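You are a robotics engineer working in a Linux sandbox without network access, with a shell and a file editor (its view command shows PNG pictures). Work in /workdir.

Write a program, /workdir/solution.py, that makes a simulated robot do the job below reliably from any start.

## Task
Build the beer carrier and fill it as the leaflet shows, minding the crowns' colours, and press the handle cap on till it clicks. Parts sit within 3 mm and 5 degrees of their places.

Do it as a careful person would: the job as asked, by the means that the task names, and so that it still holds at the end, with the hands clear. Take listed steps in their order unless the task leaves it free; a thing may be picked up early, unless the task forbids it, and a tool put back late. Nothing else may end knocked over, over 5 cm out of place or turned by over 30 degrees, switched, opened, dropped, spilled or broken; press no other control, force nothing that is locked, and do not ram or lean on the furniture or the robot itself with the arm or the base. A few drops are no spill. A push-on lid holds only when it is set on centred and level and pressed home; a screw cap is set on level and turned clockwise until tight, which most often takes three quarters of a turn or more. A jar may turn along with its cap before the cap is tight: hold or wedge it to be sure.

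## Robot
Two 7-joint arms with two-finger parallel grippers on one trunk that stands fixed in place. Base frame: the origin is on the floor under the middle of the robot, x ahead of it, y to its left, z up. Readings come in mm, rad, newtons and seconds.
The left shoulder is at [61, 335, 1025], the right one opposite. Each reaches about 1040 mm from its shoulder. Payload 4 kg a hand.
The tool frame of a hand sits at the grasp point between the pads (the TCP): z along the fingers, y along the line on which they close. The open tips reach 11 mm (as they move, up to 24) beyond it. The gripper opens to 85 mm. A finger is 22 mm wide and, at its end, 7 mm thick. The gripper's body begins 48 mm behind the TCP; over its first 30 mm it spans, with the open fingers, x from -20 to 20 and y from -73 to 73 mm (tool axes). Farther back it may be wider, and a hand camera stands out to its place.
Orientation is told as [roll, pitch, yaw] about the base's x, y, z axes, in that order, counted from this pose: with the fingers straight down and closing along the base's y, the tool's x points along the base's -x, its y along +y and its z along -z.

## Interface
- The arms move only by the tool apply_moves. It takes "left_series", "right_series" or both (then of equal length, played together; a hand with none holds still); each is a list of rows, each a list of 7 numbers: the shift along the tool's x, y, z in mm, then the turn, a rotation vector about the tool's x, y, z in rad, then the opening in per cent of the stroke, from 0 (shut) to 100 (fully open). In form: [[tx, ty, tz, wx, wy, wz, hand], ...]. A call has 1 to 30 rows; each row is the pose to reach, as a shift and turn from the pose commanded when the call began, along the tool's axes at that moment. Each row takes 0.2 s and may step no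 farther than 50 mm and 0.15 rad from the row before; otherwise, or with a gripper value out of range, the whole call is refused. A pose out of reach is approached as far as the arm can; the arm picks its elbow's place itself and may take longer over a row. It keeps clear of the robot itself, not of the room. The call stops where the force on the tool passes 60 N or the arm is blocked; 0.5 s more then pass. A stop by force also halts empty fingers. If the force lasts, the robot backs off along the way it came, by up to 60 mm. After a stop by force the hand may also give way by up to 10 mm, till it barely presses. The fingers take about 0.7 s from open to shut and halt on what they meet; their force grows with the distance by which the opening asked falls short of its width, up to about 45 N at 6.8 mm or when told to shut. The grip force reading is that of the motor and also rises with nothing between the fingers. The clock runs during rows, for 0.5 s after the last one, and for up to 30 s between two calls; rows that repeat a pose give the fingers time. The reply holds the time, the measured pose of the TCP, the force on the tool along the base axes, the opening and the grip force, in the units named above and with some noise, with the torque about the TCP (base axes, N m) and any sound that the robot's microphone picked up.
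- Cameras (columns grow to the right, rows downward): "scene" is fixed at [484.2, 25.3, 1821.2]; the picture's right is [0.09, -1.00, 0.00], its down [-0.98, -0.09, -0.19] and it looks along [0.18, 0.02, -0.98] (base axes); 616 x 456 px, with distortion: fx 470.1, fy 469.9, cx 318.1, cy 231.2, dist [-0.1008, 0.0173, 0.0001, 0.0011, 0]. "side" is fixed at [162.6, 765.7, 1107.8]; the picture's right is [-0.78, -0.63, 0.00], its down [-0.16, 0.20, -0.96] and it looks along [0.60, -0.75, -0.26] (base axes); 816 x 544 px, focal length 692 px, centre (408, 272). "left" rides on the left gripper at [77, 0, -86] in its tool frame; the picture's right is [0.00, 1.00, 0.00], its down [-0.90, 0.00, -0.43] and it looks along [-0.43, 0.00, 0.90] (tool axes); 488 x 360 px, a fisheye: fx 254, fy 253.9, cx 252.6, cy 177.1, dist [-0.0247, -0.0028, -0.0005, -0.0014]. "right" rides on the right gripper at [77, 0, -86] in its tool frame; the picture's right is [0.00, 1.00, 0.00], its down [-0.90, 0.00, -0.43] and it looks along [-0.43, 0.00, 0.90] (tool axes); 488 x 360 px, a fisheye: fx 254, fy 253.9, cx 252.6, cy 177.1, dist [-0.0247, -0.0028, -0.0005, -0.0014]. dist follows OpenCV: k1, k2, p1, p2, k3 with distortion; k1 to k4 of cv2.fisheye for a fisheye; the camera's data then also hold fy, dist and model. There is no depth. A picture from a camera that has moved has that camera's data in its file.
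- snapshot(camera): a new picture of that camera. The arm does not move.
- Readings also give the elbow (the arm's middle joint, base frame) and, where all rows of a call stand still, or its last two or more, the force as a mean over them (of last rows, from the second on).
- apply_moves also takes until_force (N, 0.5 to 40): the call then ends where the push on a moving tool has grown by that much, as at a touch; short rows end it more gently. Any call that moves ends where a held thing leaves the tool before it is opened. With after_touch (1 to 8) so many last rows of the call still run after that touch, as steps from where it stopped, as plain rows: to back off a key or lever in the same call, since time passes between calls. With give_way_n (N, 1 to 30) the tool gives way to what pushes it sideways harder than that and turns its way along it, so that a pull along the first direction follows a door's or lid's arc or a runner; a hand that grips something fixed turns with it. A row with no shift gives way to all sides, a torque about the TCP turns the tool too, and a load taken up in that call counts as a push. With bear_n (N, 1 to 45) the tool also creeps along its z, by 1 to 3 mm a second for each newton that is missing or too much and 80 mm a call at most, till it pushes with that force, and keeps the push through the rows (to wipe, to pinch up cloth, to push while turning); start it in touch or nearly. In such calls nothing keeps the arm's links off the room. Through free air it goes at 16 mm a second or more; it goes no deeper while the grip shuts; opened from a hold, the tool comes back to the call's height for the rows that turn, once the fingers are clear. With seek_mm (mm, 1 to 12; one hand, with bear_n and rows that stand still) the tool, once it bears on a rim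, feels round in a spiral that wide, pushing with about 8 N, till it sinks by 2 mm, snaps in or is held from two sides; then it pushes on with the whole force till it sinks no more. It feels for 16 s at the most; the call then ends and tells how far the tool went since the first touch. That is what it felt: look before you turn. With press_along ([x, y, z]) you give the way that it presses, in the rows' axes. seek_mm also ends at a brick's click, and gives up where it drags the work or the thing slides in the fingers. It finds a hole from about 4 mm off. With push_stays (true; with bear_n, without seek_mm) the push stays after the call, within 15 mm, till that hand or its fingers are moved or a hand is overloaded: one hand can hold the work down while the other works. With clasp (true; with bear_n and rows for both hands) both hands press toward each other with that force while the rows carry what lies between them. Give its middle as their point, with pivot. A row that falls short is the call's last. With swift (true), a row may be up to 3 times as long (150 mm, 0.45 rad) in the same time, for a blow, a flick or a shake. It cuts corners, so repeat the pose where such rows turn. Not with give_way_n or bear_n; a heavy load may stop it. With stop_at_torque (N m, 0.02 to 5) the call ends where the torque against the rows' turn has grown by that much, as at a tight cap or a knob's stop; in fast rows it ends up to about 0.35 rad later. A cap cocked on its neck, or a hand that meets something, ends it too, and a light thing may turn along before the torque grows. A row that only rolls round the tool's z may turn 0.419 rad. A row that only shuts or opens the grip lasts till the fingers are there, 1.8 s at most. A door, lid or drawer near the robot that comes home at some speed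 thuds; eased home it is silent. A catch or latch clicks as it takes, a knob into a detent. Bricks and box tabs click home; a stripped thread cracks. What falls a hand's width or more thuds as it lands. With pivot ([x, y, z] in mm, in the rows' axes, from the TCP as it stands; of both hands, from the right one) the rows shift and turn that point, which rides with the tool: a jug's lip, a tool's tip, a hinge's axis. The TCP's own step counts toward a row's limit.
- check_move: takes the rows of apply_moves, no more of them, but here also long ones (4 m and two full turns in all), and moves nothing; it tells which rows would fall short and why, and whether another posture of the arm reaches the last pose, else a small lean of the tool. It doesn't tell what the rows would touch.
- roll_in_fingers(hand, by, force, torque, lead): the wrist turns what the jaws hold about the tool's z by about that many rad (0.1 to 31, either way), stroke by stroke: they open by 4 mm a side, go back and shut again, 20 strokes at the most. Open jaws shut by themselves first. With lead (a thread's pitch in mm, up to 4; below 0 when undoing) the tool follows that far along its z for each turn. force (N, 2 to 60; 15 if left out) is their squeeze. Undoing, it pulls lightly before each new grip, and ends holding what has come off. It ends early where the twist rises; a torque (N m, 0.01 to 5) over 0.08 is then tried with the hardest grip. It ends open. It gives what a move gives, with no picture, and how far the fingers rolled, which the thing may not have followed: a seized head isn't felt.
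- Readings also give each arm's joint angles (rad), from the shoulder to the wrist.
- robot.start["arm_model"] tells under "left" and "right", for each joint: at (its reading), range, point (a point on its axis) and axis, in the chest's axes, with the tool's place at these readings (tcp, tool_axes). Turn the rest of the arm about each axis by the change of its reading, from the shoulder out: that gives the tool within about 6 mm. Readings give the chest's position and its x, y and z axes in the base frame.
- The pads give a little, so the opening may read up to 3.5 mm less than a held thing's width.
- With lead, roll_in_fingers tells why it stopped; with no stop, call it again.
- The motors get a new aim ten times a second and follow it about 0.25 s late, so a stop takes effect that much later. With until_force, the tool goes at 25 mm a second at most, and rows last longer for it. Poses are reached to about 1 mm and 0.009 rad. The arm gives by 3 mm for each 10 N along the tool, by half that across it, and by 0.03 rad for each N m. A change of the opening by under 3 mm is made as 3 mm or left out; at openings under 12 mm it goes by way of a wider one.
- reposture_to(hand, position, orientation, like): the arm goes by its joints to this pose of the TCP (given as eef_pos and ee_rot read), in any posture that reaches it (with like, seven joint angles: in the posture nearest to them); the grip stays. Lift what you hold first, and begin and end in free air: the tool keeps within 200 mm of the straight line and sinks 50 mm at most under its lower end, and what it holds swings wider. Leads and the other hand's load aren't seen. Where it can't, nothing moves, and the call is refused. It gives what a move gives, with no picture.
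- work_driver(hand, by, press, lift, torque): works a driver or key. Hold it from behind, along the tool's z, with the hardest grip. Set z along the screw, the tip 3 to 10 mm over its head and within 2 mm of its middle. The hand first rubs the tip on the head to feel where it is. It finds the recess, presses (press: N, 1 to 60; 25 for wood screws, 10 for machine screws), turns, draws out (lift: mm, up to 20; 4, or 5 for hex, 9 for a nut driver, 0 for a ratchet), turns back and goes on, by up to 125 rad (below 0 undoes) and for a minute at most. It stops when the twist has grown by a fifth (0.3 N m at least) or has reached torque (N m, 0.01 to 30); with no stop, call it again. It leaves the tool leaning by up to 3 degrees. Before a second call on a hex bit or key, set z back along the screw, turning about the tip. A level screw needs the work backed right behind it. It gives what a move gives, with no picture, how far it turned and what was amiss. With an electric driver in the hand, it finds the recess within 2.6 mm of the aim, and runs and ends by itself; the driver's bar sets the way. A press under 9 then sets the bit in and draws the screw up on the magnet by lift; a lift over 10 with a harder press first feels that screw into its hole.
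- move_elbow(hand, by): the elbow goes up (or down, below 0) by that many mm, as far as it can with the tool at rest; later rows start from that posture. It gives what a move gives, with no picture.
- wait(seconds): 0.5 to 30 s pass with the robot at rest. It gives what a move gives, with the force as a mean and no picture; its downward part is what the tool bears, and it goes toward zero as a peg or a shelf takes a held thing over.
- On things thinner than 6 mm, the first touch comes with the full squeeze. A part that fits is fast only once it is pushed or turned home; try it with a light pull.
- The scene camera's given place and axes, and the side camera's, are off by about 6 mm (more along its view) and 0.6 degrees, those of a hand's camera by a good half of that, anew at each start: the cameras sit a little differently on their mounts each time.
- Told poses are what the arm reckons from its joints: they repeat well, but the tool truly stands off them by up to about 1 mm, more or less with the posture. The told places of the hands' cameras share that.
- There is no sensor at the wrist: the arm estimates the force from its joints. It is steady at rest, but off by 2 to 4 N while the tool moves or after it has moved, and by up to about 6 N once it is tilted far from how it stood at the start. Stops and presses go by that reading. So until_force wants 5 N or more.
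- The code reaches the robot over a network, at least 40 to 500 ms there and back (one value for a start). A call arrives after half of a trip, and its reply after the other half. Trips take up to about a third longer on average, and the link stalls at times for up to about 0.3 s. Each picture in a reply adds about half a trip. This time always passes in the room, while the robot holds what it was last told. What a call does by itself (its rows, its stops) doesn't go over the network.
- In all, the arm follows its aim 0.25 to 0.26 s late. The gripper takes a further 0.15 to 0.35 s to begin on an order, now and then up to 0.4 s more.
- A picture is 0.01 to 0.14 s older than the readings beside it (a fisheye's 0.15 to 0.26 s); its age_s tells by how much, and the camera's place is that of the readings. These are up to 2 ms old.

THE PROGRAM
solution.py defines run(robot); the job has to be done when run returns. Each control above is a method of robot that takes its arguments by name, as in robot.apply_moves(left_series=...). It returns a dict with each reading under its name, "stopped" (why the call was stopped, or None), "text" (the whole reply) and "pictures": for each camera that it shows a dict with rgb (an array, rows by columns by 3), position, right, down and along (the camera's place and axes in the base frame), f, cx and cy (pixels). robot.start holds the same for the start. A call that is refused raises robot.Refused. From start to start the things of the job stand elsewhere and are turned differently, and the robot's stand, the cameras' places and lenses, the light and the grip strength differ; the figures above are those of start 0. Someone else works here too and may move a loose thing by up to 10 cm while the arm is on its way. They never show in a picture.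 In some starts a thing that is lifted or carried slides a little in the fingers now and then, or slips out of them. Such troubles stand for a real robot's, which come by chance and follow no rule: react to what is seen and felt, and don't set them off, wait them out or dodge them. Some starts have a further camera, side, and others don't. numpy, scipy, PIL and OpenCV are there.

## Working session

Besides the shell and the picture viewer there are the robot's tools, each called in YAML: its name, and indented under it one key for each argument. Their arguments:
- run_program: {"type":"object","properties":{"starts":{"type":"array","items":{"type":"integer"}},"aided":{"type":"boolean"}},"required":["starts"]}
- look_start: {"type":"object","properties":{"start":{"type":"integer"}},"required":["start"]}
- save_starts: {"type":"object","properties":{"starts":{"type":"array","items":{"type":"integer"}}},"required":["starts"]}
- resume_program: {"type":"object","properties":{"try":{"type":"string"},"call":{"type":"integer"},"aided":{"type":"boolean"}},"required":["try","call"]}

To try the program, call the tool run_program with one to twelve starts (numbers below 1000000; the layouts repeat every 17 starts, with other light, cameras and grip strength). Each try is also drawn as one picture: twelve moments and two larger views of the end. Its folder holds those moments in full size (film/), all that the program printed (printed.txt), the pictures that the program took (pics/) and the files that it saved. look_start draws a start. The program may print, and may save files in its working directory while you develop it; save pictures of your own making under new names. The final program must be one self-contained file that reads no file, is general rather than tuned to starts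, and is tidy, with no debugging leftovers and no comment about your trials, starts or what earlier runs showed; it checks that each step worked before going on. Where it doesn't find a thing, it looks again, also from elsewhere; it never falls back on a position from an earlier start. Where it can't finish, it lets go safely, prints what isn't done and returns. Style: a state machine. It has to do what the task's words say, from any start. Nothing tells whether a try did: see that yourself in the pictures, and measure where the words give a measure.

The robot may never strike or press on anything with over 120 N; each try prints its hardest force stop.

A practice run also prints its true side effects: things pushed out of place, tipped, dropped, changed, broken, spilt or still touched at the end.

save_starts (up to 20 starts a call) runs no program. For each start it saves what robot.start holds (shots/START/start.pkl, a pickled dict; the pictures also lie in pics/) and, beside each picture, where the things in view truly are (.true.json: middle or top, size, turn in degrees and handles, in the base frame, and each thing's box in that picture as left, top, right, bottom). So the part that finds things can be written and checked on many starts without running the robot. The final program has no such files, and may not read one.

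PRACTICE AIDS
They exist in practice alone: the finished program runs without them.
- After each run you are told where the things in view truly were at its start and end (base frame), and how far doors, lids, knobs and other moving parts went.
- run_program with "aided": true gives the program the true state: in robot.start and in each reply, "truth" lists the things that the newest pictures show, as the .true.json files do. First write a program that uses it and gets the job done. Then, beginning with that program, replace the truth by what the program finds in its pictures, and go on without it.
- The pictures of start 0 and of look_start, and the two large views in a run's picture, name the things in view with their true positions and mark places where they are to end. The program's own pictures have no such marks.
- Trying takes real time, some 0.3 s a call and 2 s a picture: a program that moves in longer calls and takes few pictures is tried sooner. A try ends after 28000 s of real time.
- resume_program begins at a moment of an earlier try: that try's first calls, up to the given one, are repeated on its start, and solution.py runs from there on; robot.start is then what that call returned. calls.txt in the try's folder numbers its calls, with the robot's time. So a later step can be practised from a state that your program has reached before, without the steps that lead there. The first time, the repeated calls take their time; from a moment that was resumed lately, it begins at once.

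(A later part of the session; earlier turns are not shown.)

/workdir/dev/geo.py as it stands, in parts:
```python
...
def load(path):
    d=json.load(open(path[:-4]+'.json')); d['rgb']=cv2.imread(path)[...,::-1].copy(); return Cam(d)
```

```bash
cd /workdir && cat dev/p5_arms.py; cat dev/t4.py; cat dev/fake.py
```

```text
# ----------------------------------------------------------------------------
# Arms: kinematics, clearance and moves
# ----------------------------------------------------------------------------

class Trouble(Exception):
    """A step did not work as it should; it may be tried again."""


class Slipped(Trouble):
    """The thing in the hand has left it."""


def euler_rotation(axis, angles):
    return Rotation.from_euler(axis, np.reshape(angles, (-1, 1))).as_matrix()


class Kinematics:
    """The seven-joint arm; every method takes many postures or poses at once."""

    def __init__(self, start, hand):
        model, chest = start["arm_model"][hand], np.array(start["chest position"])
        self.home, self.limits = np.array(model["at"]), np.array(model["range"])
        self.points, self.axes = np.array(model["point"]) + chest, unit(np.array(model["axis"]))
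        self.tool = pose(np.array(model["tcp"]) + chest,
                         Rotation.from_matrix(np.array(model["tool_axes"]).T).as_matrix())
        self.cross = np.cross(self.axes[:, None], np.eye(3)).transpose(0, 2, 1)
        tool, points, axes = (a[0] for a in self.forward(np.zeros((1, 7))))
        self.senses = np.sign(axes[:, 1] + axes[:, 2])
        self.shoulder, self.stretched = points[1], tool[:3, :3]
        self.upper, self.fore, self.hand = np.diff([points[1, 2], points[3, 2], points[5, 2], tool[2, 3]])

    def forward(self, postures):
        """Tool poses, and a point on each joint's axis with that axis."""
        count = len(postures)
        rotation, origin = np.tile(np.eye(3), (count, 1, 1)), np.zeros((count, 3))
        points, axes = np.empty((count, 7, 3)), np.empty((count, 7, 3))
        for i in range(7):
            points[:, i], axes[:, i] = rotation @ self.points[i] + origin, rotation @ self.axes[i]
            angle = (postures[:, i] - self.home[i])[:, None, None]
            k = self.cross[i]
            rotation = rotation @ (np.eye(3) + np.sin(angle) * k + (1 - np.cos(angle)) * (k @ k))
            origin = points[:, i] - rotation @ self.points[i]
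        tools = np.tile(np.eye(4), (count, 1, 1))
        tools[:, :3, :3], tools[:, :3, 3] = rotation @ self.tool[:3, :3], rotation @ self.tool[:3, 3] + origin
        return tools, points, axes

    def reach(self, postures, goal, rounds=3):
        """Move the joints as little as it takes to the goal, as the arm itself does; also tells success."""
        for done in range(rounds + 1):
            tools, points, axes = self.forward(postures)
            turns = Rotation.from_matrix(goal[:3, :3] @ tools[:, :3, :3].transpose(0, 2, 1)).as_rotvec()
            miss = np.c_[(goal[:3, 3] - tools[:, :3, 3]) / 300, turns]
            if done < rounds:
                slopes = np.concatenate([np.cross(axes, tools[:, None, :3, 3] - points) / 300, axes], 2)
                gram = slopes.transpose(0, 2, 1) @ slopes + 2e-4 * np.eye(6)
                postures = postures + (slopes @ np.linalg.solve(gram, miss[..., None]))[..., 0]
        inside = ((postures > self.limits[:, 0] + 0.06) & (postures < self.limits[:, 1] - 0.06)).all(1)
        return postures, inside & (np.linalg.norm(miss, axis=1) < 0.004)

    def postures(self, goal):
        """Postures for a tool pose with the elbow on the upper side, the easiest first, and their strain."""
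        wrist = goal[:3, 3] - self.hand * goal[:3, 2]
        span = np.linalg.norm(wrist - self.shoulder)
        if not 200 < span < self.upper + self.fore - 5:
            return np.zeros((0, 7)), np.zeros(0)
        way = (wrist - self.shoulder) / span
        along = (span ** 2 + self.upper ** 2 - self.fore ** 2) / (2 * span)
        above = unit(UP - way[2] * way)
        swivel = np.radians([0, 15, -15, 30, -30, 45, -45, 65, -65])
        upper = along * way + math.sqrt(self.upper ** 2 - along ** 2) * (
            np.cos(swivel)[:, None] * above + np.sin(swivel)[:, None] * np.cross(way, above))
        q = np.zeros((len(swivel), 7))
        ahead = np.where(upper @ (way * [1, 1, 0]) < 0, -1, 1)
        q[:, 0] = np.arctan2(ahead * upper[:, 1], ahead * upper[:, 0])
        q[:, 1] = ahead * np.arccos(upper[:, 2] / self.upper)
        frame = euler_rotation("z", q[:, 0]) @ euler_rotation("y", q[:, 1])
        fore = np.einsum("nij,ni->nj", frame, (span * way - upper) / self.fore)
        q[:, 2], q[:, 3] = np.arctan2(fore[:, 1], fore[:, 0]), np.arccos(np.clip(fore[:, 2], -1, 1))
        frame = frame @ euler_rotation("z", q[:, 2]) @ euler_rotation("y", q[:, 3])
        rest = frame.transpose(0, 2, 1) @ goal[:3, :3] @ self.stretched.T
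        q[:, 4] = np.arctan2(rest[:, 1, 2], rest[:, 0, 2])
        q[:, 5] = np.arccos(np.clip(rest[:, 2, 2], -1, 1))
        q[:, 6] = np.arctan2(rest[:, 2, 1], -rest[:, 2, 0])
        q = np.vstack([q, q * [1, 1, 1, 1, 1, -1, 1] + [0, 0, 0, 0, np.pi, 0, np.pi]])
        q, reached = self.reach(wrap(q * self.senses, 2 * np.pi), goal)
        room = np.minimum(q - self.limits[:, 0], self.limits[:, 1] - q)
        strain = (np.tile(swivel, 2) ** 2 + 0.08 * q[:, 4] ** 2 + 0.3 * q[:, 2] ** 2
                  + 8 * (np.maximum(0.45 - room, 0) ** 2).sum(1) + 10 * np.maximum(0.4 - np.abs(q[:, 5]), 0) ** 2)
        order = [i for i in np.argsort(strain) if reached[i]]
        return q[order], strain[order]


def between(a, b, share):
    return a @ nudge(offset(a, b) * share)


def stations(a, b, step=25.0, turn_step=0.12):
    """Poses along the straight way from a to b, without a."""
    way = offset(a, b)
    count = max(1, math.ceil(np.linalg.norm(way[:3]) / step), math.ceil(np.linalg.norm(way[3:]) / turn_step))
    return [a @ nudge(way * (i + 1) / count) for i in range(count)]


def crowding(things, balls):
    """The least gap between things and balls (rows of centre and radius), told up to 30 mm."""
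    return min([thing.clearance(balls) for thing in things] + [30.0])


class Arm:
    """One arm of the rig with its hand, and what that holds."""

    def __init__(self, rig, name):
        self.rig, self.name = rig, name
        self.kinematics = Kinematics(rig.reading, name)
        self.opening = min(100.0, self.gap / 0.85)
        self.held, self.hold = None, None

    @property
    def tool(self):
        axes = Rotation.from_euler("xyz", self.rig.reading[self.name + "_ee_rot"]).as_matrix() @ TOOL_AT_REST
        return pose(self.rig.reading[self.name + "_eef_pos"], axes)

    @property
    def posture(self):
        return np.array(self.rig.reading[self.name + "_joint angles"], float)

    @property
    def gap(self):
        return self.rig.reading[self.name + "_finger_gap"]

    @property
    def force(self):
        return np.array(self.rig.reading[self.name + "_wrist_force"], float)

    @property
    def other(self):
        return self.rig.left if self is self.rig.right else self.rig.right

    def outline(self):
        return Thing(self.name, gripper_solid(round(self.gap), 2.5), self.tool)

    # -- clearance --

    def balls(self, postures, gap=None, tools=None):
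        """Balls that cover the hand and the arm in each posture."""
        reckoned, joints, _ = self.kinematics.forward(postures)
        tools = reckoned if tools is None else np.asarray(tools)
        hand = gripper_balls(round(self.gap if gap is None else gap))
        centres = [hand[:, :3] @ tools[:, :3, :3].transpose(0, 2, 1) + tools[:, None, :3, 3]]
        radii = [hand[:, 3]]
        for a, b, count in ((5, 3, 9), (3, 1, 9)):
            shares = np.linspace(0, 1, count)[:, None]
            centres.append(joints[:, a, None] * (1 - shares) + joints[:, b, None] * shares)
            radii.append(np.r_[72.0, np.full(count - 1, 58.0)])
        centres = np.concatenate(centres, 1)
        return np.concatenate([centres, np.tile(np.concatenate(radii), (len(centres), 1))[..., None]], 2)

    def clearance(self, postures, gap=None, tools=None, spare=(), load=True):
        """The least gap that the arm and its load leave in these postures, leaving out the spared things."""
        balls = self.balls(postures, gap, tools).reshape(-1, 4)
        if self.held is not None and load:
            tools = self.kinematics.forward(postures)[0] if tools is None else np.asarray(tools)
            skin = apply(self.hold, self.held.solid.skin)
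            skin = (skin @ tools[:, :3, :3].transpose(0, 2, 1) + tools[:, None, :3, 3]).reshape(-1, 3)
            balls = np.vstack([balls, np.c_[skin, np.zeros(len(skin))]])
        things = [t for t in self.rig.things if t is not self.held and t not in spare]
        least = crowding(things, balls)
        theirs = self.other.balls(self.other.posture[None])[0]
        theirs = np.vstack([theirs[theirs[:, 3] > 12], np.c_[apply(self.other.tool, FINGER_HULL[:, :3]), FINGER_HULL[:, 3]]])
        near = ((balls[:, :3] > theirs[:, :3].min(0) - 160) & (balls[:, :3] < theirs[:, :3].max(0) + 160)).all(1)
        if near.any():
            apart = cdist(balls[near, :3], theirs[:, :3]) - balls[near, 3:] - theirs[:, 3]
            least = min(least, apart.min() - 10)
        return least

    def follow(self, posture, poses):
        """The postures along straight moves through the poses, and the tool at each; None if it can't."""
        tools = [poses[0]] + [t for a, b in zip(poses, poses[1:]) for t in stations(a, b, 12.0)]
        path = [posture[None]]
        for tool in tools[1:]:
            following, reached = self.kinematics.reach(path[-1], tool, 2)
            if not reached[0] or np.abs(following - path[-1]).max() > 0.3:
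                return None
            path.append(following)
        return np.vstack(path), tools

    def options(self, ways, gap=None, spare=(), margin=2.0):
        """Yield index and first posture of each way (a cost and poses to pass) that is clear, best first."""
        ranked = []
        for index, (cost, poses) in enumerate(ways):
            for posture, strain in zip(*self.kinematics.postures(poses[0])):
                ranked.append((cost + strain + 0.1 * np.abs(posture - self.posture).max(), index, posture))
        ranked.sort(key=lambda entry: entry[0])
        blocked = set()
        hand = gripper_balls(round(self.gap if gap is None else gap))
        things = [t for t in self.rig.things if t is not self.held and t not in spare]
        for _, index, posture in ranked:
            poses = ways[index][1]
            if index not in blocked and crowding(
                    things, np.vstack([np.c_[apply(t, hand[:, :3]), hand[:, 3]] for t in poses])) < margin:
                blocked.add(index)
            path = None if index in blocked else self.follow(posture, poses)
            if path and self.clearance(path[0], gap, path[1], spare, load=False) >= margin:
                yield index, posture

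    def route(self, goal, margin=12.0):
        """Postures that lead to the goal posture by moves of the joints, or None."""
        nodes = [self.posture, goal]
        levels = [min(margin, self.clearance(q[None]) - 1.5) for q in nodes]
        if self.passable(*nodes, *levels, margin):
            return goal[None]
        nodes = np.array(nodes + [q for q in self.detours(*nodes) if self.clearance(q[None]) > margin])
        places = self.kinematics.forward(nodes)[0][:, :3, 3]
        lengths = cdist(nodes, nodes) + cdist(places, places) / 300 + 0.4
        lengths[0, 1] = np.inf
        checked = set()
        for _ in range(150):
            total, before = dijkstra(lengths, indices=0, return_predecessors=True)
            if not np.isfinite(total[1]):
                break
            chain = [1]
            while chain[0] != 0:
                chain.insert(0, before[chain[0]])
            for a, b in zip(chain, chain[1:]):
                first, last = (levels[i] if i < 2 else margin for i in (a, b))
                if (a, b) not in checked and not self.passable(nodes[a], nodes[b], first, last, margin):
                    lengths[a, b] = np.inf
                    break
                checked.add((a, b))
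            else:
                return nodes[chain[1:]]
        return None

    def detours(self, first, last):
        """Postures above, behind and between two others."""
        ends = self.kinematics.forward(np.array([first, last]))[0]
        vias = []
        for like, end in zip((first, last), ends):
            vias += [(like, shift(x, 0, z) @ end) for x, z in ((0, 50), (0, 110), (-60, 60), (-60, 170), (-150, 240))]
            vias += [(like, end @ shift(z=-70)), (like, shift(z=70) @ end @ shift(z=-120))]
        for share in (0.3, 0.5, 0.7):
            like = first + share * (last - first)
            middle = self.kinematics.forward(like[None])[0][0]
            middle[:3, 3] = between(*ends, share)[:3, 3]
            if self.held is not None:
                lean = np.cross(middle[:3, :3] @ between(*ends, share)[2, :3], UP)
                middle[:3, :3] = Rotation.from_rotvec(lean).as_matrix() @ middle[:3, :3]
            vias += [(like, shift(x, 0, z) @ middle) for x, z in ((0, 30), (-60, 120), (-150, 200))]
        for like, via in vias:
            postures, strain = self.kinematics.postures(via)
            if len(postures):
                yield postures[(np.abs(postures - like).sum(1) + 0.3 * strain).argmin()]

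    def passable(self, a, b, first, last, margin):
        """Whether the joints may go straight from a to b; near the ends smaller gaps will do."""
        coarse = self.kinematics.forward(a + np.linspace(0, 1, 9)[:, None] * (b - a))[0]
        places = coarse[:, :3, 3]
        straight = places[0] + np.linspace(0, 1, 9)[:, None] * (places[-1] - places[0])
        if np.linalg.norm(places - straight, axis=1).max() > 150 or places[:, 2].min() < straight[:, 2].min() - 35:
            return False
        if self.held is not None:
            ups = (coarse @ self.hold)[:, :3, :3].transpose(0, 2, 1) @ UP
            swing = np.arccos(np.clip(ups @ ups[[0, -1]].T, -1, 1))
            if swing.sum(1).max() > swing[0, 1] + 0.45:
                return False
        length = np.linalg.norm(np.diff(places, axis=0), axis=1).sum() + 120 * np.abs(b - a).max()
        shares = np.linspace(0, 1, int(length / 14) + 3)
        path = a + shares[:, None] * (b - a)
        zones = np.where(shares * length < 45, 0, np.where((1 - shares) * length < 45, 2, 1))
        return all(self.clearance(path[zones == zone]) >= least
                   for zone, least in ((1, margin), (0, min(first, last)), (2, last)) if (zones == zone).any())

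    # -- moves --

    def travel(self, ways, gap=None, spare=(), margin=2.0):
        """Go to the beginning of the best of the ways that is clear; returns its poses."""
        for tried, (index, posture) in enumerate(self.options(ways, gap, spare, margin)):
            chain = self.route(posture)
            if chain is not None:
                goals = list(self.kinematics.forward(chain)[0][:-1]) + [ways[index][1][0]]
                for like, goal in zip(chain, goals):
                    angles = Rotation.from_matrix(goal[:3, :3] @ TOOL_AT_REST).as_euler("xyz")
                    self.rig.call("reposture_to", hand=self.name, position=goal[:3, 3].tolist(),
                                  orientation=angles.tolist(), like=like.tolist())
                    self.check_hold()
                    if np.linalg.norm(self.tool[:3, 3] - goal[:3, 3]) > 8:
                        raise Trouble(f"the {self.name} arm was stopped on its way")
                return ways[index][1]
            if tried >= 10:
                break
        raise Trouble(f"the {self.name} arm finds no clear way")

    def line(self, goal, step=25.0, **guard):
        """Move straight to the pose, by step mm a row; returns why the move was stopped, if it was."""
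        while True:
            start = self.tool
            ahead = stations(start, goal, step)
            rows = [offset(start, t).tolist() + [self.opening] for t in ahead[:30]]
            stopped = self.rig.call("apply_moves", **{self.name + "_series": rows}, **guard)["stopped"]
            self.check_hold()
            if stopped or len(ahead) <= 30:
                return stopped

    def settle(self, goal, within=0.25):
        """Correct the pose in free air till it reads as asked."""
        for _ in range(3):
            self.rig.call("wait", seconds=0.5)
            miss = offset(self.tool, goal)
            if np.linalg.norm(miss[:3]) < within and np.linalg.norm(miss[3:]) < 0.012 * within:
                break
            self.line(goal)

    def open_to(self, gap):
        self.opening = min(100.0, gap / 0.85)
        if gap > self.gap + 2:
            self.held = None
        self.rig.call("apply_moves", **{self.name + "_series": [[0.0] * 6 + [self.opening]] * 2})

    def check_hold(self):
        if self.held is not None:
            self.held.pose = self.tool @ self.hold
            if self.gap < self.width - 3.0:
                thing, self.held = self.held, None
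                raise Slipped(f"the {thing.name} slipped out of the {self.name} hand")

    def take_hold(self, thing):
        self.held, self.hold, self.width = thing, inverse(self.tool) @ thing.pose, self.gap


class Rig:
    """The robot, its newest readings and the things that are known to be round it."""

    def __init__(self, robot):
        self.robot, self.reading = robot, robot.start
        self.left, self.right = Arm(self, "left"), Arm(self, "right")
        self.mounts = {"left": np.eye(4), "right": np.eye(4)}
        self.things = []
        self.moved = True

    def call(self, control, **arguments):
        try:
            self.reading = getattr(self.robot, control)(**arguments)
        except self.robot.Refused as refusal:
            raise Trouble(f"{control} was refused: {refusal}") from refusal
        self.moved = control != "wait"
        return self.reading

    def view(self, camera):
        if self.moved:
            self.call("wait", seconds=0.5)
        picture = self.robot.snapshot(camera=camera)["pictures"][camera]
        view = View(camera, picture, self.mounts.get(camera))
        view.hands = [self.left.outline(), self.right.outline()]
        return view
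from lib import *
import time,sys
LOOSE=(30,30,.3,.001,.001,.3)
def kit():
    floor=Thing('floor',FLOOR); rack=Thing('rack',RACK); mat=Thing('mat',MAT)
    for y,s in zip(RACK_ROWS,(PANEL,PANEL,RAIL,RAIL,LONG_DIVIDER,CROSS_DIVIDER,CROSS_DIVIDER)):
        Thing('part',s,shift(0,y,TRAY_TOP)).rest_on(rack,shift(0,y,TRAY_TOP),(1.5,.4,.3,.005,.002,.003))
    for y in PEG_ROWS: Thing('peg',PEG,shift(PEG_COLUMN,y,TRAY_TOP)).rest_on(mat,shift(PEG_COLUMN,y,TRAY_TOP),(1.5,.5,.3,.005,.005,.02))
    for x in(20,108.3):
        for y in(90.3,0,-90.3): Thing('b',BOTTLE,shift(x,y,TRAY_TOP)).rest_on(mat,shift(x,y,TRAY_TOP),(2,2,.3,.001,.001,0))
    T=shift(-69,-104.5,TRAY_TOP);Thing('cap',CAP,T).rest_on(mat,T,(2,2,.3,.001,.001,0))
    T=upright((-129,100.3,29.5),-90);Thing('h',HANDLE,T).rest_on(mat,T,(2,1,1,0,.005,.005))
    return floor,rack,mat
ims=[]
for s in range(17):
    st=pickle.load(open(f'../shots/{s}/start.pkl','rb')); tr=json.load(open(f'../shots/{s}/pics/000_scene.true.json'))['things']
    views=[]
    for n in('left','right'):
        v=View(n,st['pictures'][n]); v.hands=[Thing(h,gripper_solid(85,2.5),toolpose(st,h)) for h in('left','right')]; views.append(v)
    out=f'{s}: ';t0=time.time(); K=kit()
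    for th,vs,yaws,cor in zip(K,(views[:1],views[:1],views[1:]),(range(-30,31,5),range(-12,13,4),range(-12,13,4)),(((560,-100),(800,160)),((600,240),(800,440)),((600,-380),(800,-180)))):
        best=None
        for c in sweep(vs,th,[upright((0,0,740),a) for a in yaws],cor,keep=3):
            th.move_to(c); th.rest_on(None,c,LOOSE); p0=[v.pose for v in vs]
            search(vs,th,th.family,(7,7,0,0,0,.06)); refine(vs,th.family,th.family,view_play=(3,.006))
            a=agreement(vs,th.family,th.family); out+=f'{a[0]:.2f} '
            if best is None or a[0]>best[0]: best=(a[0],th.pose.copy())
            for v,p in zip(vs,p0): v.pose=p
        th.move_to(best[1]); out+=f'{th.name} {th.pose[:2,3].round()} {heading(th.pose):.1f} | '
    f=[t for t in tr if t['name']=='carrier floor']
    gap=[(apply(inverse(T.pose),[600,0,0]),) for T in K[1:]]
    ys=[T.pose[1,3]+(600-T.pose[0,3])*T.pose[1,0]-k*135 for T,k in zip(K[1:],(1,-1))]
    print(out,[(t['centre'][:2],t['yaw']+90,t['foot_top_z'][0]) for t in f],'gap',np.round(ys),round(ys[0]-ys[1]),f'{time.time()-t0:.1f}s')
"""Kinematic stand-in for the robot, to check plans without the simulator."""
from lib import *
class Fake:
    class Refused(Exception): pass
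    def __init__(s,n):
        s.start=pickle.load(open(f'/workdir/shots/{n}/start.pkl','rb')); s.st=dict(s.start)
        s.start['truth']=json.load(open(f'/workdir/shots/{n}/pics/000_scene.true.json'))['things']
        s.K={h:Kinematics(s.start,h) for h in('left','right')}; s.calls=0
    def put(s,h,q):
        T=s.K[h].forward(q[None])[0][0]; s.st=dict(s.st); s.calls+=1
        s.st[h+'_joint angles']=q.tolist(); s.st[h+'_eef_pos']=T[:3,3].tolist()
        s.st[h+'_ee_rot']=Rotation.from_matrix(T[:3,:3]@TOOL_AT_REST).as_euler('xyz').tolist(); return s.st
    def reposture_to(s,hand,position,orientation,like):
        T=pose(position,Rotation.from_euler('xyz',orientation).as_matrix()@TOOL_AT_REST)
        return s.put(hand,s.K[hand].reach(np.array([like]),T)[0][0])
    def apply_moves(s,left_series=None,right_series=None,**k):
        for h,rows in(('left',left_series),('right',right_series)):
            if rows:
                T=toolpose(s.st,h); q=np.array([s.st[h+'_joint angles']])
                for r in rows:
                    q,ok=s.K[h].reach(q,T@nudge(np.array(r[:6])),5)
                    if not ok[0]: print('FAKE: row not reached',h,q)
                s.put(h,q[0]); s.st[h+'_finger_gap']=max(rows[-1][6]*.85,6)
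        return s.st
    def wait(s,seconds): return s.st
    def snapshot(s,camera):
        return {'pictures':{camera:s.start['pictures'][camera]},'truth':s.start['truth']}
```

```bash
cd /workdir && cat dev/ex2.py; cat solution.py; ls runs runs/* | head -60; cat runs/005*/printed.txt | head -60; cat shots/0/pics/000_scene.true.json | head -c 5000
```

```text
from lib import *
import time
CAM=pose([77,0,-86],Rotation.from_matrix(np.array([[0,1,0],[-.9023,0,-.431],[-.431,0,.9023]]).T).as_matrix())
def looking(target,dist,az,tilt,under=False):
    T=hand_pose((0,0,0),az,tilt)
    if under: T=T@turn('z',180)
    C=T@CAM
    return shift(*(np.array(target)-C[:3,2]*dist-C[:3,3]))@T
class Spy:
    def __init__(s,robot,quiet=False): s.r=robot; s.start=robot.start; s.Refused=robot.Refused; s.log=[]; s.last=robot.start; s.tag=''; s.quiet=quiet
    def __getattr__(s,n):
        def f(**k):
            t=time.time(); r=getattr(s.r,n)(**k)
            if n=='snapshot':
                c=k['camera']; d=dict(r['pictures'][c]); d.update(cam=c,tag=s.tag,truth=r.get('truth'),state={a:b for a,b in s.last.items() if a not in('pictures','text','arm_model')}); s.log.append(d)
                print('  snap',len(s.log)-1,c,s.tag)
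            else:
                s.last=r
                h=k.get('hand') or ('left' if 'left_series' in k else 'right')
                if n!='wait' and not s.quiet:
                    ex=f"dq {np.abs(np.array(r[h+'_joint angles'])-k['like']).max():.2f} e {np.array(r[h+'_eef_pos'])-k['position']}" if n=='reposture_to' else f"rows {len(k.get(h+'_series',[]))}"
                    print(n[:5],h,r['time_s'],np.array(r[h+'_eef_pos']),'F',r[h+'_wrist_force'],'gap',round(r[h+'_finger_gap'],1),ex,r['stopped'] or '',f'{time.time()-t:.1f}s')
                    for l in r['text'].split('\n'):
                        if not l.startswith(('left_','right_','time_s','chest')) and 'allow a turn' not in l: print('   |',l)
            return r
        return f
    def save(s): pickle.dump(s.log,open('log.pkl','wb'))
def world0(rig):
    W={}
    def add(n,s,p,a): W[n]=Thing(n,s,upright(p,a)); rig.things.append(W[n])
    add('table',TABLE,(0,0,0),0); add('leaf',LEAFLET,(950,20,740),-2)
    add('floor',FLOOR,(673,41,740),-99); add('rack',RACK,(705,340,740),2.7); add('mat',MAT,(694,-276,740),-3.7)
    for n,s,p in(('p2',PANEL,(700,459)),('p1',PANEL,(702,417)),('r2',RAIL,(703,375)),('r1',RAIL,(705,336)),('long',LONG_DIVIDER,(707,297)),('c2',CROSS_DIVIDER,(709,258)),('c1',CROSS_DIVIDER,(710,219))): add(n,s,p+(749,),2.7)
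    for i,p in enumerate(((633,-166),(630,-218),(627,-270),(623,-322))): add(f'peg{i}',PEG,p+(749,),-3.7)
    for i,p in enumerate(((720,-187),(714,-277),(708,-366),(808,-193),(802,-283),(796,-372))): add(f'b{i}',BOTTLE,p+(749,),0)
    add('cap',CAP,(620,-375,749),0); add('handle',HANDLE,(572,-168,771),-93.7)
    return W
def explore(robot):
    spy=Spy(robot); rig=Rig(spy); W=world0(rig); L,R=rig.left,rig.right
    def look(A,tag,*a,**k):
        spy.tag=tag
        try: A.travel([(abs(da)/10+abs(dt)/10,[looking(a[0],a[1],a[2]+da,a[3]+dt,*a[4:])]) for da in(0,-15,15,-30,30) for dt in (0,-10,10)],margin=8); rig.view(A.name)
        except Trouble as e: print('SKIP',tag,a,e); return
        for t in spy.log[-1]['truth']:
            if t['name']=='carrier floor': W['floor'].pose=upright(t['centre'][:2]+[740],t['yaw'])
    def park(A): A.travel([(0,[hand_pose((450,330 if A is L else -330,1080),0,20)])])
    park(L);park(R)
    for A,s in((L,1),(R,-1)):
        for az,tilt,d,u in((0,25,260,0),(-50,45,230,0),(60,20,250,0),(0,10,230,1),(-70,10,230,1),(0,60,200,0)):
            look(A,'cal',W['floor'].pose[:3,3]+[0,0,20],d,s*az,tilt,u)
        park(A)
    def lift(A,th,grasp,gap,height):
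        A.open_to(gap); A.travel([(0,[shift(z=height)@grasp,grasp])],spare=[th]); A.line(grasp); A.open_to(0); A.take_hold(th); A.line(shift(z=height)@grasp,15)
    def back(A,grasp,gap,height):
        A.travel([(0,[shift(z=height)@grasp])]); A.settle(shift(z=height)@grasp); A.line(grasp,8,until_force=8); A.open_to(gap); A.line(shift(z=height)@grasp)
    for n in('c1','long','r1'):
        th=W[n]; g=th.pose@hand_pose((0,0,56),0,15); lift(L,th,g,22,90)
        L.travel([(0,[hand_pose((560,120,1020),0,15)])])
        for dx in(-60,60): look(R,n,[560+dx,120,995],150,90,105)
        park(R); back(L,g,22,90)
    L.open_to(85); look(L,'ptop',[702,417,950],190,60,60); look(L,'ptop',[702,417,920],220,45,70); park(L)
    th=W['peg0']; g=th.pose@hand_pose((0,0,53),180,0); lift(R,th,g,30,70); spy.tag='own';rig.view('right')
    R.travel([(0,[hand_pose((540,0,980),180,0)])]); look(L,'peg',[540,0,955],135,-90,112); look(L,'peg',[540,0,955],135,-50,112);park(L)
    R.travel([(0,[hand_pose((540,0,980),-90,0)])]); look(L,'peg',[540,0,955],135,-90,112); park(L)
    back(R,g,30,70)
    th=W['cap']; g=th.pose@hand_pose((0,0,30),180,0); lift(R,th,g,45,70); spy.tag='own';rig.view('right')
    R.travel([(0,[hand_pose((540,-30,980),90,90)])]); spy.tag='own';rig.view('right')
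    L.open_to(85);look(L,'cap',[540,-10,980],170,-70,60); look(L,'cap',[540,-10,980],190,-90,90); look(L,'cap',[540,-10,980],170,0,30); park(L)
    back(R,g,45,70); R.open_to(85)
    for t in([570,-170,775],[555,-270,775],[570,-380,770]): look(R,'mat',t,170,0,30); look(R,'mat',t,170,0,70)
    look(R,'mat',[715,-230,850],240,0,100); look(R,'mat',[740,-270,850],300,0,45)
    spy.save()
if __name__=='__main__':
    from fake import Fake
    t=time.time(); explore(Fake(0)); print(time.time()-t)
import sys; sys.path.insert(0,'/workdir/dev')
from ex2 import explore
def run(robot): explore(robot)
runs:
002_start0
003_start0
004_start0
005_start0

runs/002_start0:
calls.txt
film
film.png
pics
printed.txt
solution.py

runs/003_start0:
calls.txt
film
film.png
log.pkl
pics
printed.txt
solution.py

runs/004_start0:
calls.txt
film
film.png
log.pkl
pics
printed.txt
solution.py

runs/005_start0:
calls.txt
film
film.png
log.pkl
pics
printed.txt
solution.py
repos left 8.0 [ 449.9  330.2 1079.9] F [0.5, -0.6, -1.0] gap 85.1 dq 0.07 e [-0.1  0.2 -0.1]  5.1s
repos right 16.1 [ 449.9 -330.  1079.8] F [-1.2, -0.2, 0.2] gap 85.1 dq 0.01 e [-0.1  0.  -0.2]  5.4s
repos left 19.3 [642.1  40.9 908.9] F [-0.5, -1.0, 0.2] gap 85.1 dq 0.03 e [ 0.12 -0.1  -0.6 ]  2.2s
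  snap 0 left cal
repos left 24.9 [627.4  95.  861.2] F [-1.0, -0.3, 1.2] gap 85.1 dq 0.02 e [-0.42  0.16 -0.39]  2.7s
  snap 1 left cal
repos left 31.2 [653.1  46.  919.5] F [0.5, -0.8, 0.2] gap 85.1 dq 0.02 e [ 0.22 -0.23 -0.14]  3.2s
repos left 33.8 [663.5  24.9 901.8] F [-0.2, -0.9, -1.7] gap 85.1 dq 0.04 e [-0.08  0.22  0.11]  2.0s
  snap 2 left cal
repos left 48.3 [630.4  41.3 876. ] F [-2.1, -0.2, -0.7] gap 85.1 dq 0.06 e [0.3  0.3  0.15]  8.5s
  snap 3 left cal
repos left 64.1 [658.5  81.4 876.6] F [-0.1, 0.1, -0.4] gap 85.1 dq 0.05 e [0.17 0.08 0.75]  10.4s
  snap 4 left cal
repos left 70.8 [614.2  52.7 863. ] F [-0.7, 0.1, -0.1] gap 85.1 dq 0.01 e [-0.3  -0.75 -0.43]  3.6s
repos left 73.9 [595.8  41.1 814.8] F [0.6, -1.4, 1.0] gap 85.1 dq 0.02 e [ 0.01  0.1  -0.41]  2.5s
  snap 5 left cal
repos left 81.6 [ 450.2  330.4 1080.1] F [-0.9, -1.1, -0.6] gap 85.1 dq 0.13 e [0.2 0.4 0.1]  4.4s
repos right 85.0 [642.   41.1 909.4] F [-0.9, -0.1, 2.3] gap 85.1 dq 0.03 e [ 0.02  0.1  -0.1 ]  2.7s
  snap 6 right cal
repos right 90.7 [628.2 -13.2 861.5] F [-1.4, 0.5, 2.6] gap 85.1 dq 0.02 e [ 0.38 -0.36 -0.09]  3.1s
  snap 7 right cal
repos right 96.8 [650.   34.2 919.4] F [1.5, 1.1, -0.5] gap 85.1 dq 0.01 e [-0.23  0.08 -0.2 ]  3.0s
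repos right 99.5 [659.9  54.2 902. ] F [1.7, -1.3, 1.2] gap 85.1 dq 0.02 e [ 0.22 -0.12  0.31]  2.0s
  snap 8 right cal
repos right 113.1 [630.2  41.3 875.7] F [-0.2, 0.4, 1.3] gap 85.1 dq 0.05 e [ 0.1   0.3  -0.15]  7.9s
  snap 9 right cal
repos right 129.1 [658.1   0.8 876.1] F [0.0, 0.4, -1.4] gap 85.1 dq 0.05 e [-0.23  0.12  0.25]  9.6s
  snap 10 right cal
repos right 134.6 [639.8  11.8 887.5] F [-1.0, 0.8, 2.4] gap 85.1 dq 0.00 e [-0.14 -0.44 -0.67]  2.7s
repos right 139.9 [596.1  40.7 814.7] F [0.0, 0.3, -0.6] gap 85.1 dq 0.02 e [ 0.31 -0.3  -0.51]  3.5s
  snap 11 right cal
repos right 146.1 [ 493.5 -219.  1030.8] F [2.3, 1.9, -0.6] gap 85.1 dq 0.08 e [-0.36 -0.39  0.05]  3.2s
repos right 148.6 [ 450.3 -330.2 1080. ] F [0.1, 2.0, -0.5] gap 85.1 dq 0.09 e [ 0.3 -0.2  0. ]  1.7s
apply left 150.5 [ 450.4  330.2 1080. ] F [0.4, 0.5, 0.6] gap 22.4 rows 2  1.5s
repos left 154.2 [710.4 219.3 896.1] F [-0.5, -0.3, -1.6] gap 22.4 dq 0.01 e [0.4 0.3 1.1]  2.5s
apply left 156.3 [710.5 218.5 804.8] F [-0.4, -0.1, -0.7] gap 22.4 rows 4  1.5s
apply left 158.0 [709.8 218.5 803.6] F [0.5, 0.0, 0.3] gap 6.1 rows 2  2.6s
apply left 160.0 [709.8 219.3 895.5] F [-0.3, -0.2, -1.5] gap 6.1 rows 7  3.4s
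repos left 162.0 [ 559.8  119.7 1019.9] F [-0.2, -0.6, -1.1] gap 6.1 dq 0.01 e [-0.2 -0.3 -0.1]  2.9s
repos right 167.5 [ 469.5 -123.7 1051.4] F [0.8, -1.6, 2.2] gap 85.1 dq 0.06 e [-0.39  0.39 -0.06]  7.4s
SKIP c1 ([500, 120, 995], 150, 90, 105) reposture_to was refused: it found no way there; nothing moved
SKIP c1 ([620, 120, 995], 150, 90, 105) the right arm finds no clear way
repos right 172.2 [ 450.1 -330.5 1080.1] F [0.6, -0.6, -0.4] gap 85.1 dq 0.14 e [ 0.1 -0.5  0.1]  5.6s
repos left 174.1 [710.5 219.5 894.7] F [-1.7, 0.2, -0.7] gap 6.1 dq 0.02 e [ 0.5  0.5 -0.3]  2.6s
apply left 176.1 [709.6 219.  894.2] F [-0.7, 0.8, -0.1] gap 6.1 rows 1  1.1s
apply left 178.1 [710.3 219.1 895.3] F [-0.2, -0.4, -0.7] gap 6.1 rows 1  1.3s
apply left 180.1 [710.4 219.1 894.9] F [-0.8, 0.1, -1.0] gap 6.1 rows 1  1.0s
apply left 184.3 [709.9 218.8 816.5] F [0.5, -0.4, -1.0] gap 6.1 rows 12 stopped in row 12 (left hand): the force on the tool changed by as much as was asked; the commanded pose now lies on the row's line, as far along as the tool got 5.9s
   | stopped in row 12 (left hand): the force on the tool changed by as much as was asked; the commanded pose now lies on the row's line, as far along as the tool got
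apply left 185.8 [709.9 218.5 817.3] F [1.3, 0.1, -0.3] gap 22.1 rows 2  2.1s
apply left 187.3 [709.2 218.2 895.1] F [-0.2, -0.1, -1.4] gap 22.1 rows 4  2.2s
apply left 188.3 [709.5 218.3 894.8] F [-0.2, -0.2, -1.0] gap 22.1 rows 2  1.2s
repos left 190.4 [707.4 296.4 894.5] F [-0.8, -0.8, -0.4] gap 22.1 dq 0.01 e [ 0.4 -0.6 -0.5]  1.2s
apply left 191.8 [706.7 296.8 806. ] F [0.4, -0.7, -0.2] gap 22.1 rows 4  1.2s
apply left 193.3 [706.7 297.2 805.9] F [0.1, -0.3, -0.6] gap 6.1 rows 2  1.8s
apply left 195.8 [707.  297.8 894.7] F [-0.8, 0.1, -2.2] gap 6.1 rows 6  3.2s
repos left 197.9 [ 559.7  119.8 1019.9] F [-0.2, 0.9, -1.7] gap 6.1 dq 0.01 e [-0.3 -0.2 -0.1]  2.3s
repos right 203.7 [ 469.5 -124.6 1051.7] F [-0.6, -0.7, 1.1] gap 85.1 dq 0.09 e [-0.23 -0.11  0.38]  5.7s
SKIP long ([500, 120, 995], 150, 90, 105) reposture_to was refused: it found no way there; nothing moved
SKIP long ([620, 120, 995], 150, 90, 105) the right arm finds no clear way
{"time_s": 0.0, "things": [{"name": "carrier floor", "centre": [673.0, 41.0, 752.0], "size": [264.0, 126.0, 24.0], "yaw": -99.0, "tilt": 0, "foot_top_z": [740.0, 764.0], "box": [256, 202, 378, 275]}, {"name": "end panel", "centre": [700.0, 459.0, 872.0], "size": [170.0, 9.0, 247.0], "yaw": 3.0, "tilt": 0, "foot_top_z": [749.0, 996.0], "box": [94, 162, 148, 245]}, {"name": "end panel", "centre": [702.0, 417.0, 872.0], "size": [170.0, 9.0, 247.0], "yaw": 3.0, "tilt": 0, "foot_top_z": [749.0, 996.0], "box": [116, 163, 167, 246]}, {"name": "side rail", "centre": [703.0, 375.0, 779.0], "size": [244.0, 6.0, 60.0], "yaw": 3.0, "tilt": 0, "foot_top_z": [749.0, 809.0], "box": [163, 154, 185, 263]}, {"name": "side rail", "centre": [705.0, 336.0, 779.0], "size": [244.0, 6.0, 60.0], "yaw": 3.0, "tilt": 0, "foot_top_z": [749.0, 809.0], "box":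 [181, 155, 201, 264]}, {"name": "long divider", "centre": [707.0, 297.0, 779.0], "size": [191.0, 6.0, 60.0], "yaw": 3.0, "tilt": 0, "foot_top_z": [749.0, 809.0], "box": [199, 167, 216, 253]}, {"name": "cross divider", "centre": [709.0, 258.0, 779.0], "size": [164.0, 6.0, 60.0], "yaw": 3.0, "tilt": 0, "foot_top_z": [749.0, 809.0], "box": [217, 173, 232, 249]}, {"name": "cross divider", "centre": [710.0, 219.0, 779.0], "size": [164.0, 6.0, 60.0], "yaw": 3.0, "tilt": 0, "foot_top_z": [749.0, 809.0], "box": [235, 174, 248, 250]}, {"name": "locking peg", "centre": [633.0, -166.0, 772.0], "size": [12.0, 22.0, 47.0], "yaw": -94.0, "tilt": 0, "foot_top_z": [749.0, 796.0], "box": [403, 256, 412, 268]}, {"name": "locking peg", "centre": [630.0, -218.0, 772.0], "size": [12.0, 22.0, 47.0], "yaw": -94.0, "tilt": 0, "foot_top_z": [749.0, 796.0], "box": [426, 261, 435, 272]}, {"name": "locking peg", "centre": [627.0, -270.0, 772.0], "size": [12.0, 22.0, 47.0], "yaw": -94.0, "tilt": 0, "foot_top_z": [749.0, 796.0], "box": [448, 264, 459, 276]}, {"name": "locking peg", "centre": [623.0, -322.0, 772.0], "size": [12.0, 22.0, 47.0], "yaw": -94.0, "tilt": 0, "foot_top_z": [749.0, 796.0], "box": [471, 267, 481, 279]}, {"name": "stout beer bottle", "centre": [720.0, -187.0, 834.0], "size": [55.0, 55.0, 170.0], "yaw": -144.0, "tilt": 0, "foot_top_z": [749.0, 919.0], "box": [405, 204, 440, 239]}, {"name": "pale beer bottle", "centre": [714.0, -277.0, 834.0], "size": [55.0, 55.0, 170.0], "yaw": -119.0, "tilt": 0, "foot_top_z": [749.0, 919.0], "box": [443, 213, 485, 245]}, {"name": "amber beer bottle", "centre": [708.0, -366.0, 834.0], "size": [55.0, 55.0, 170.0], "yaw": -94.0, "tilt": 0, "foot_top_z": [749.0, 919.0], "box": [480, 220, 528, 252]}, {"name": "pale beer bottle", "centre": [808.0, -193.0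, 834.0], "size": [55.0, 55.0, 170.0], "yaw": -69.0, "tilt": 0, "foot_top_z": [749.0, 919.0], "box": [410, 163, 445, 204]}]}
```

View /workdir/start0/pics/000_scene.png

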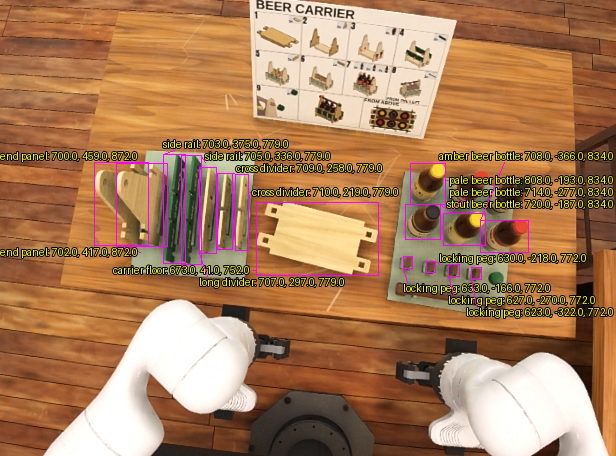

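View /workdir/start0/pics/000_side.png

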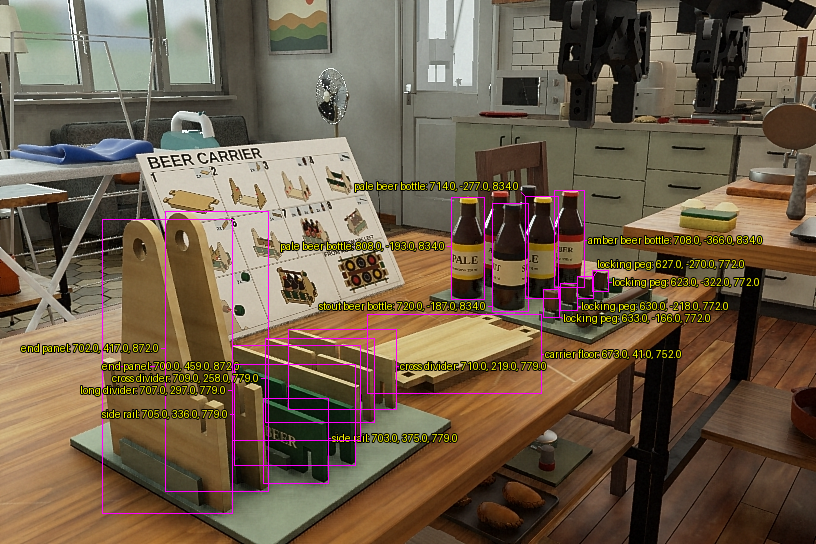

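```bash
cd /workdir && ls -lat v | head -80; grep -n "TABLE\|LEAFLET" dev/old/*.py | head; tail -c 2500 runs/005*/printed.txt
```

```text
total 17468
-rw-r--r-- 1 agent agent 4604319 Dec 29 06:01 b.png
-rw-r--r-- 1 agent agent 2868304 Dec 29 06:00 a.png
drwxr-xr-x 8 agent agent    4096 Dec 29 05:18 ..
-rw-r--r-- 1 agent agent 3812622 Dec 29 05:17 m2.png
drwxr-xr-x 2 agent agent    4096 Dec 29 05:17 .
-rw-r--r-- 1 agent agent 4308348 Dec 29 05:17 m1.png
-rw-r--r-- 1 agent agent 2274989 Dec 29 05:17 c.png
dev/old/p3_models.py:5:TABLE_Z = 740.0
dev/old/p3_models.py:86:TABLE = Solid([block(490, 1280, -590, 650, 690, TABLE_Z), block(-200, 1000, -1200, -590, 0, 930)])
dev/old/p3_models.py:87:LEAFLET = Solid([Prism([(0, 0), (160, 0), (135, 268)], -210, 210, ALONG_Y)])
ight 451.0 [ 619.4 -374.8  849.2] F [-1.9, 0.1, 0.9] gap 30.1 rows 1  0.9s
apply right 453.0 [ 620.6 -375.1  849. ] F [-0.6, 1.0, 0.5] gap 30.1 rows 1  1.2s
apply right 456.4 [ 619.9 -374.5  779.4] F [-2.2, 0.6, 6.1] gap 30.1 rows 9  4.9s
apply right 457.9 [ 619.7 -374.5  778.3] F [-1.1, 1.0, 3.8] gap 44.8 rows 2  1.7s
apply right 459.2 [ 620.3 -375.   849.7] F [-1.8, 0.8, 0.6] gap 44.8 rows 3  1.0s
apply right 460.9 [ 620.3 -375.1  849.6] F [-1.8, 0.8, 0.6] gap 84.8 rows 2  1.1s
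repos right 468.2 [ 533.2 -169.9  831.3] F [0.1, 0.6, 3.2] gap 84.8 dq 0.02 e [ 0.13  0.1  -0.21]  4.9s
  snap 20 right mat
repos right 471.6 [ 533.4 -170.1  881.2] F [1.2, 1.4, 1.1] gap 84.8 dq 0.02 e [ 0.56  0.01 -0.15]  1.3s
repos right 476.2 [ 515.3 -158.   835.3] F [-2.5, 1.7, 2.2] gap 84.8 dq 0.01 e [ 0.13  0.33 -0.29]  2.8s
repos right 480.7 [ 507.6 -153.   904.8] F [1.6, 0.8, 0.5] gap 84.8 dq 0.02 e [0.01 0.28 0.25]  3.3s
repos right 482.4 [ 507.8 -153.1  794.7] F [0.7, 1.2, 1.2] gap 84.8 dq 0.03 e [0.21 0.18 0.15]  1.2s
  snap 21 right mat
repos right 486.8 [ 510.6 -187.6  836.2] F [-0.9, 0.9, 2.6] gap 84.8 dq 0.01 e [0.   0.16 0.32]  2.3s
repos right 490.2 [ 517.6 -270.1  831.6] F [0.8, 2.4, 1.8] gap 84.8 dq 0.01 e [-0.47 -0.1   0.09]  2.4s
  snap 22 right mat
repos right 494.5 [ 504.6 -247.5  835.6] F [-0.4, 0.4, 0.9] gap 84.8 dq 0.04 e [-0.06 -0.11 -0.12]  2.5s
repos right 497.4 [ 498.9 -237.8  794.4] F [1.5, -2.0, 1.6] gap 84.8 dq 0.02 e [-0.15 -0.1  -0.15]  2.2s
  snap 23 right mat
repos right 500.1 [ 499.1 -238.7  845. ] F [0.9, 0.5, -0.6] gap 84.8 dq 0.02 e [ 0.13 -0.14  0.34]  1.0s
repos right 507.1 [ 522.9 -337.9  846.7] F [0.2, 0.8, 2.0] gap 84.8 dq 0.07 e [ 0.06 -0.33 -0.25]  4.3s
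repos right 509.1 [ 533.3 -380.3  827.1] F [-0.2, 1.6, 1.9] gap 84.8 dq 0.08 e [ 0.23 -0.3   0.59]  1.5s
  snap 24 right mat
repos right 519.8 [ 523.4 -363.7  837.9] F [-0.5, 2.0, 2.1] gap 84.8 dq 0.00 e [ 0.04  0.25 -0.21]  7.0s
repos right 524.3 [ 513.7 -347.5  789.4] F [1.8, -0.9, 2.0] gap 84.8 dq 0.03 e [-0.35  0.2  -0.15]  3.2s
  snap 25 right mat
repos right 527.2 [ 547.6 -288.5  851.6] F [-0.1, -0.6, 0.0] gap 84.8 dq 0.01 e [-0.12  0.34 -0.05]  1.0s
SKIP mat ([715, -230, 850], 240, 0, 100) reposture_to was refused: it found no way there; nothing moved
repos right 530.2 [ 577.  -283.3  931.9] F [2.1, -0.2, 0.3] gap 84.8 dq 0.01 e [ 0.05 -0.58  0.48]  1.9s
repos right 540.4 [ 646.3 -269.5 1017.2] F [-0.8, 0.6, 1.2] gap 84.8 dq 0.05 e [-0.08  0.5  -0.39]  6.5s
  snap 26 right mat
```

```bash
cd /workdir && ls runs/002_start0/pics | head -80; python3 -c "
import pickle
for r in ('003','004','005'):
    L=pickle.load(open(f'runs/{r}_start0/log.pkl','rb')); print(r,[(i,d['cam'][0],d['tag']) for i,d in enumerate(L)])
"; cat dev/lm.py
```

```text
000_left.json
000_left.png
000_right.json
000_right.png
000_scene.json
000_scene.png
000_side.json
000_side.png
002_left.json
002_left.png
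004_left.json
004_left.png
007_left.json
007_left.png
009_left.json
009_left.png
012_left.json
012_left.png
014_left.json
014_left.png
016_left.json
016_left.png
019_left.json
019_left.png
021_left.json
021_left.png
023_left.json
023_left.png
026_left.json
026_left.png
028_left.json
028_left.png
030_left.json
030_left.png
033_left.json
033_left.png
035_left.json
035_left.png
038_left.json
038_left.png
040_left.json
040_left.png
043_right.json
043_right.png
045_right.json
045_right.png
047_right.json
047_right.png
050_right.json
050_right.png
052_right.json
052_right.png
055_right.json
055_right.png
057_right.json
057_right.png
003 [(0, 'l', 'leaf'), (1, 'l', 'leaf'), (2, 'l', 'leaf'), (3, 'l', 'leaf'), (4, 'l', 'leaf'), (5, 'l', 'leaf'), (6, 'r', 'leaf'), (7, 'r', 'leaf'), (8, 'r', 'leaf'), (9, 'r', 'floor'), (10, 'r', 'floor'), (11, 'r', 'floor'), (12, 'l', 'panel'), (13, 'l', 'panel'), (14, 'l', 'panel'), (15, 'l', 'panel held'), (16, 'r', 'panel'), (17, 'r', 'panel'), (18, 'r', 'panel'), (19, 'r', 'panel'), (20, 'r', 'panel')]
004 [(0, 'l', 'cal'), (1, 'l', 'cal'), (2, 'l', 'cal'), (3, 'l', 'cal'), (4, 'l', 'cal'), (5, 'l', 'cal'), (6, 'l', 'cal'), (7, 'l', 'cal'), (8, 'l', 'cal'), (9, 'l', 'cal'), (10, 'r', 'cal'), (11, 'r', 'cal'), (12, 'r', 'cal'), (13, 'r', 'cal'), (14, 'r', 'cal'), (15, 'r', 'cal'), (16, 'r', 'cal'), (17, 'r', 'cal'), (18, 'r', 'cal'), (19, 'r', 'cal'), (20, 'l', 'cross'), (21, 'r', 'cross'), (22, 'r', 'cross'), (23, 'r', 'cross'), (24, 'l', 'long'), (25, 'r', 'long'), (26, 'r', 'long'), (27, 'r', 'long'), (28, 'l', 'rail'), (29, 'r', 'rail'), (30, 'r', 'rail'), (31, 'r', 'rail'), (32, 'l', 'paneltop'), (33, 'l', 'paneltop'), (34, 'r', 'peg'), (35, 'r', 'peg'), (36, 'r', 'peg'), (37, 'l', 'peg'), (38, 'l', 'peg'), (39, 'l', 'peg'), (40, 'r', 'mat'),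 (41, 'r', 'mat'), (42, 'r', 'mat'), (43, 'r', 'mat'), (44, 'r', 'mat'), (45, 'r', 'mat'), (46, 'r', 'mat')]
005 [(0, 'l', 'cal'), (1, 'l', 'cal'), (2, 'l', 'cal'), (3, 'l', 'cal'), (4, 'l', 'cal'), (5, 'l', 'cal'), (6, 'r', 'cal'), (7, 'r', 'cal'), (8, 'r', 'cal'), (9, 'r', 'cal'), (10, 'r', 'cal'), (11, 'r', 'cal'), (12, 'l', 'ptop'), (13, 'l', 'ptop'), (14, 'r', 'own'), (15, 'r', 'own'), (16, 'r', 'own'), (17, 'l', 'cap'), (18, 'l', 'cap'), (19, 'l', 'cap'), (20, 'r', 'mat'), (21, 'r', 'mat'), (22, 'r', 'mat'), (23, 'r', 'mat'), (24, 'r', 'mat'), (25, 'r', 'mat'), (26, 'r', 'mat')]
import pickle,sys,cv2,numpy as np
def lm(log,idx,out,cols=3,scale=1.25):
    ims=[]
    for i in idx:
        im=cv2.resize(log[i]['rgb'][...,::-1],(int(488*scale),int(360*scale)),interpolation=cv2.INTER_CUBIC)
        cv2.putText(im,f"{i} {log[i].get('tag','')}",(5,18),0,.6,(0,255,255),2); ims.append(im)
    while len(ims)%cols: ims.append(np.zeros_like(ims[0]))
    cv2.imwrite(out,np.vstack([np.hstack(ims[i:i+cols]) for i in range(0,len(ims),cols)]))
if __name__=='__main__':
    log=pickle.load(open(sys.argv[1],'rb')); lm(log,[int(x) for x in sys.argv[5:]],sys.argv[2],int(sys.argv[3]),float(sys.argv[4]))
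```

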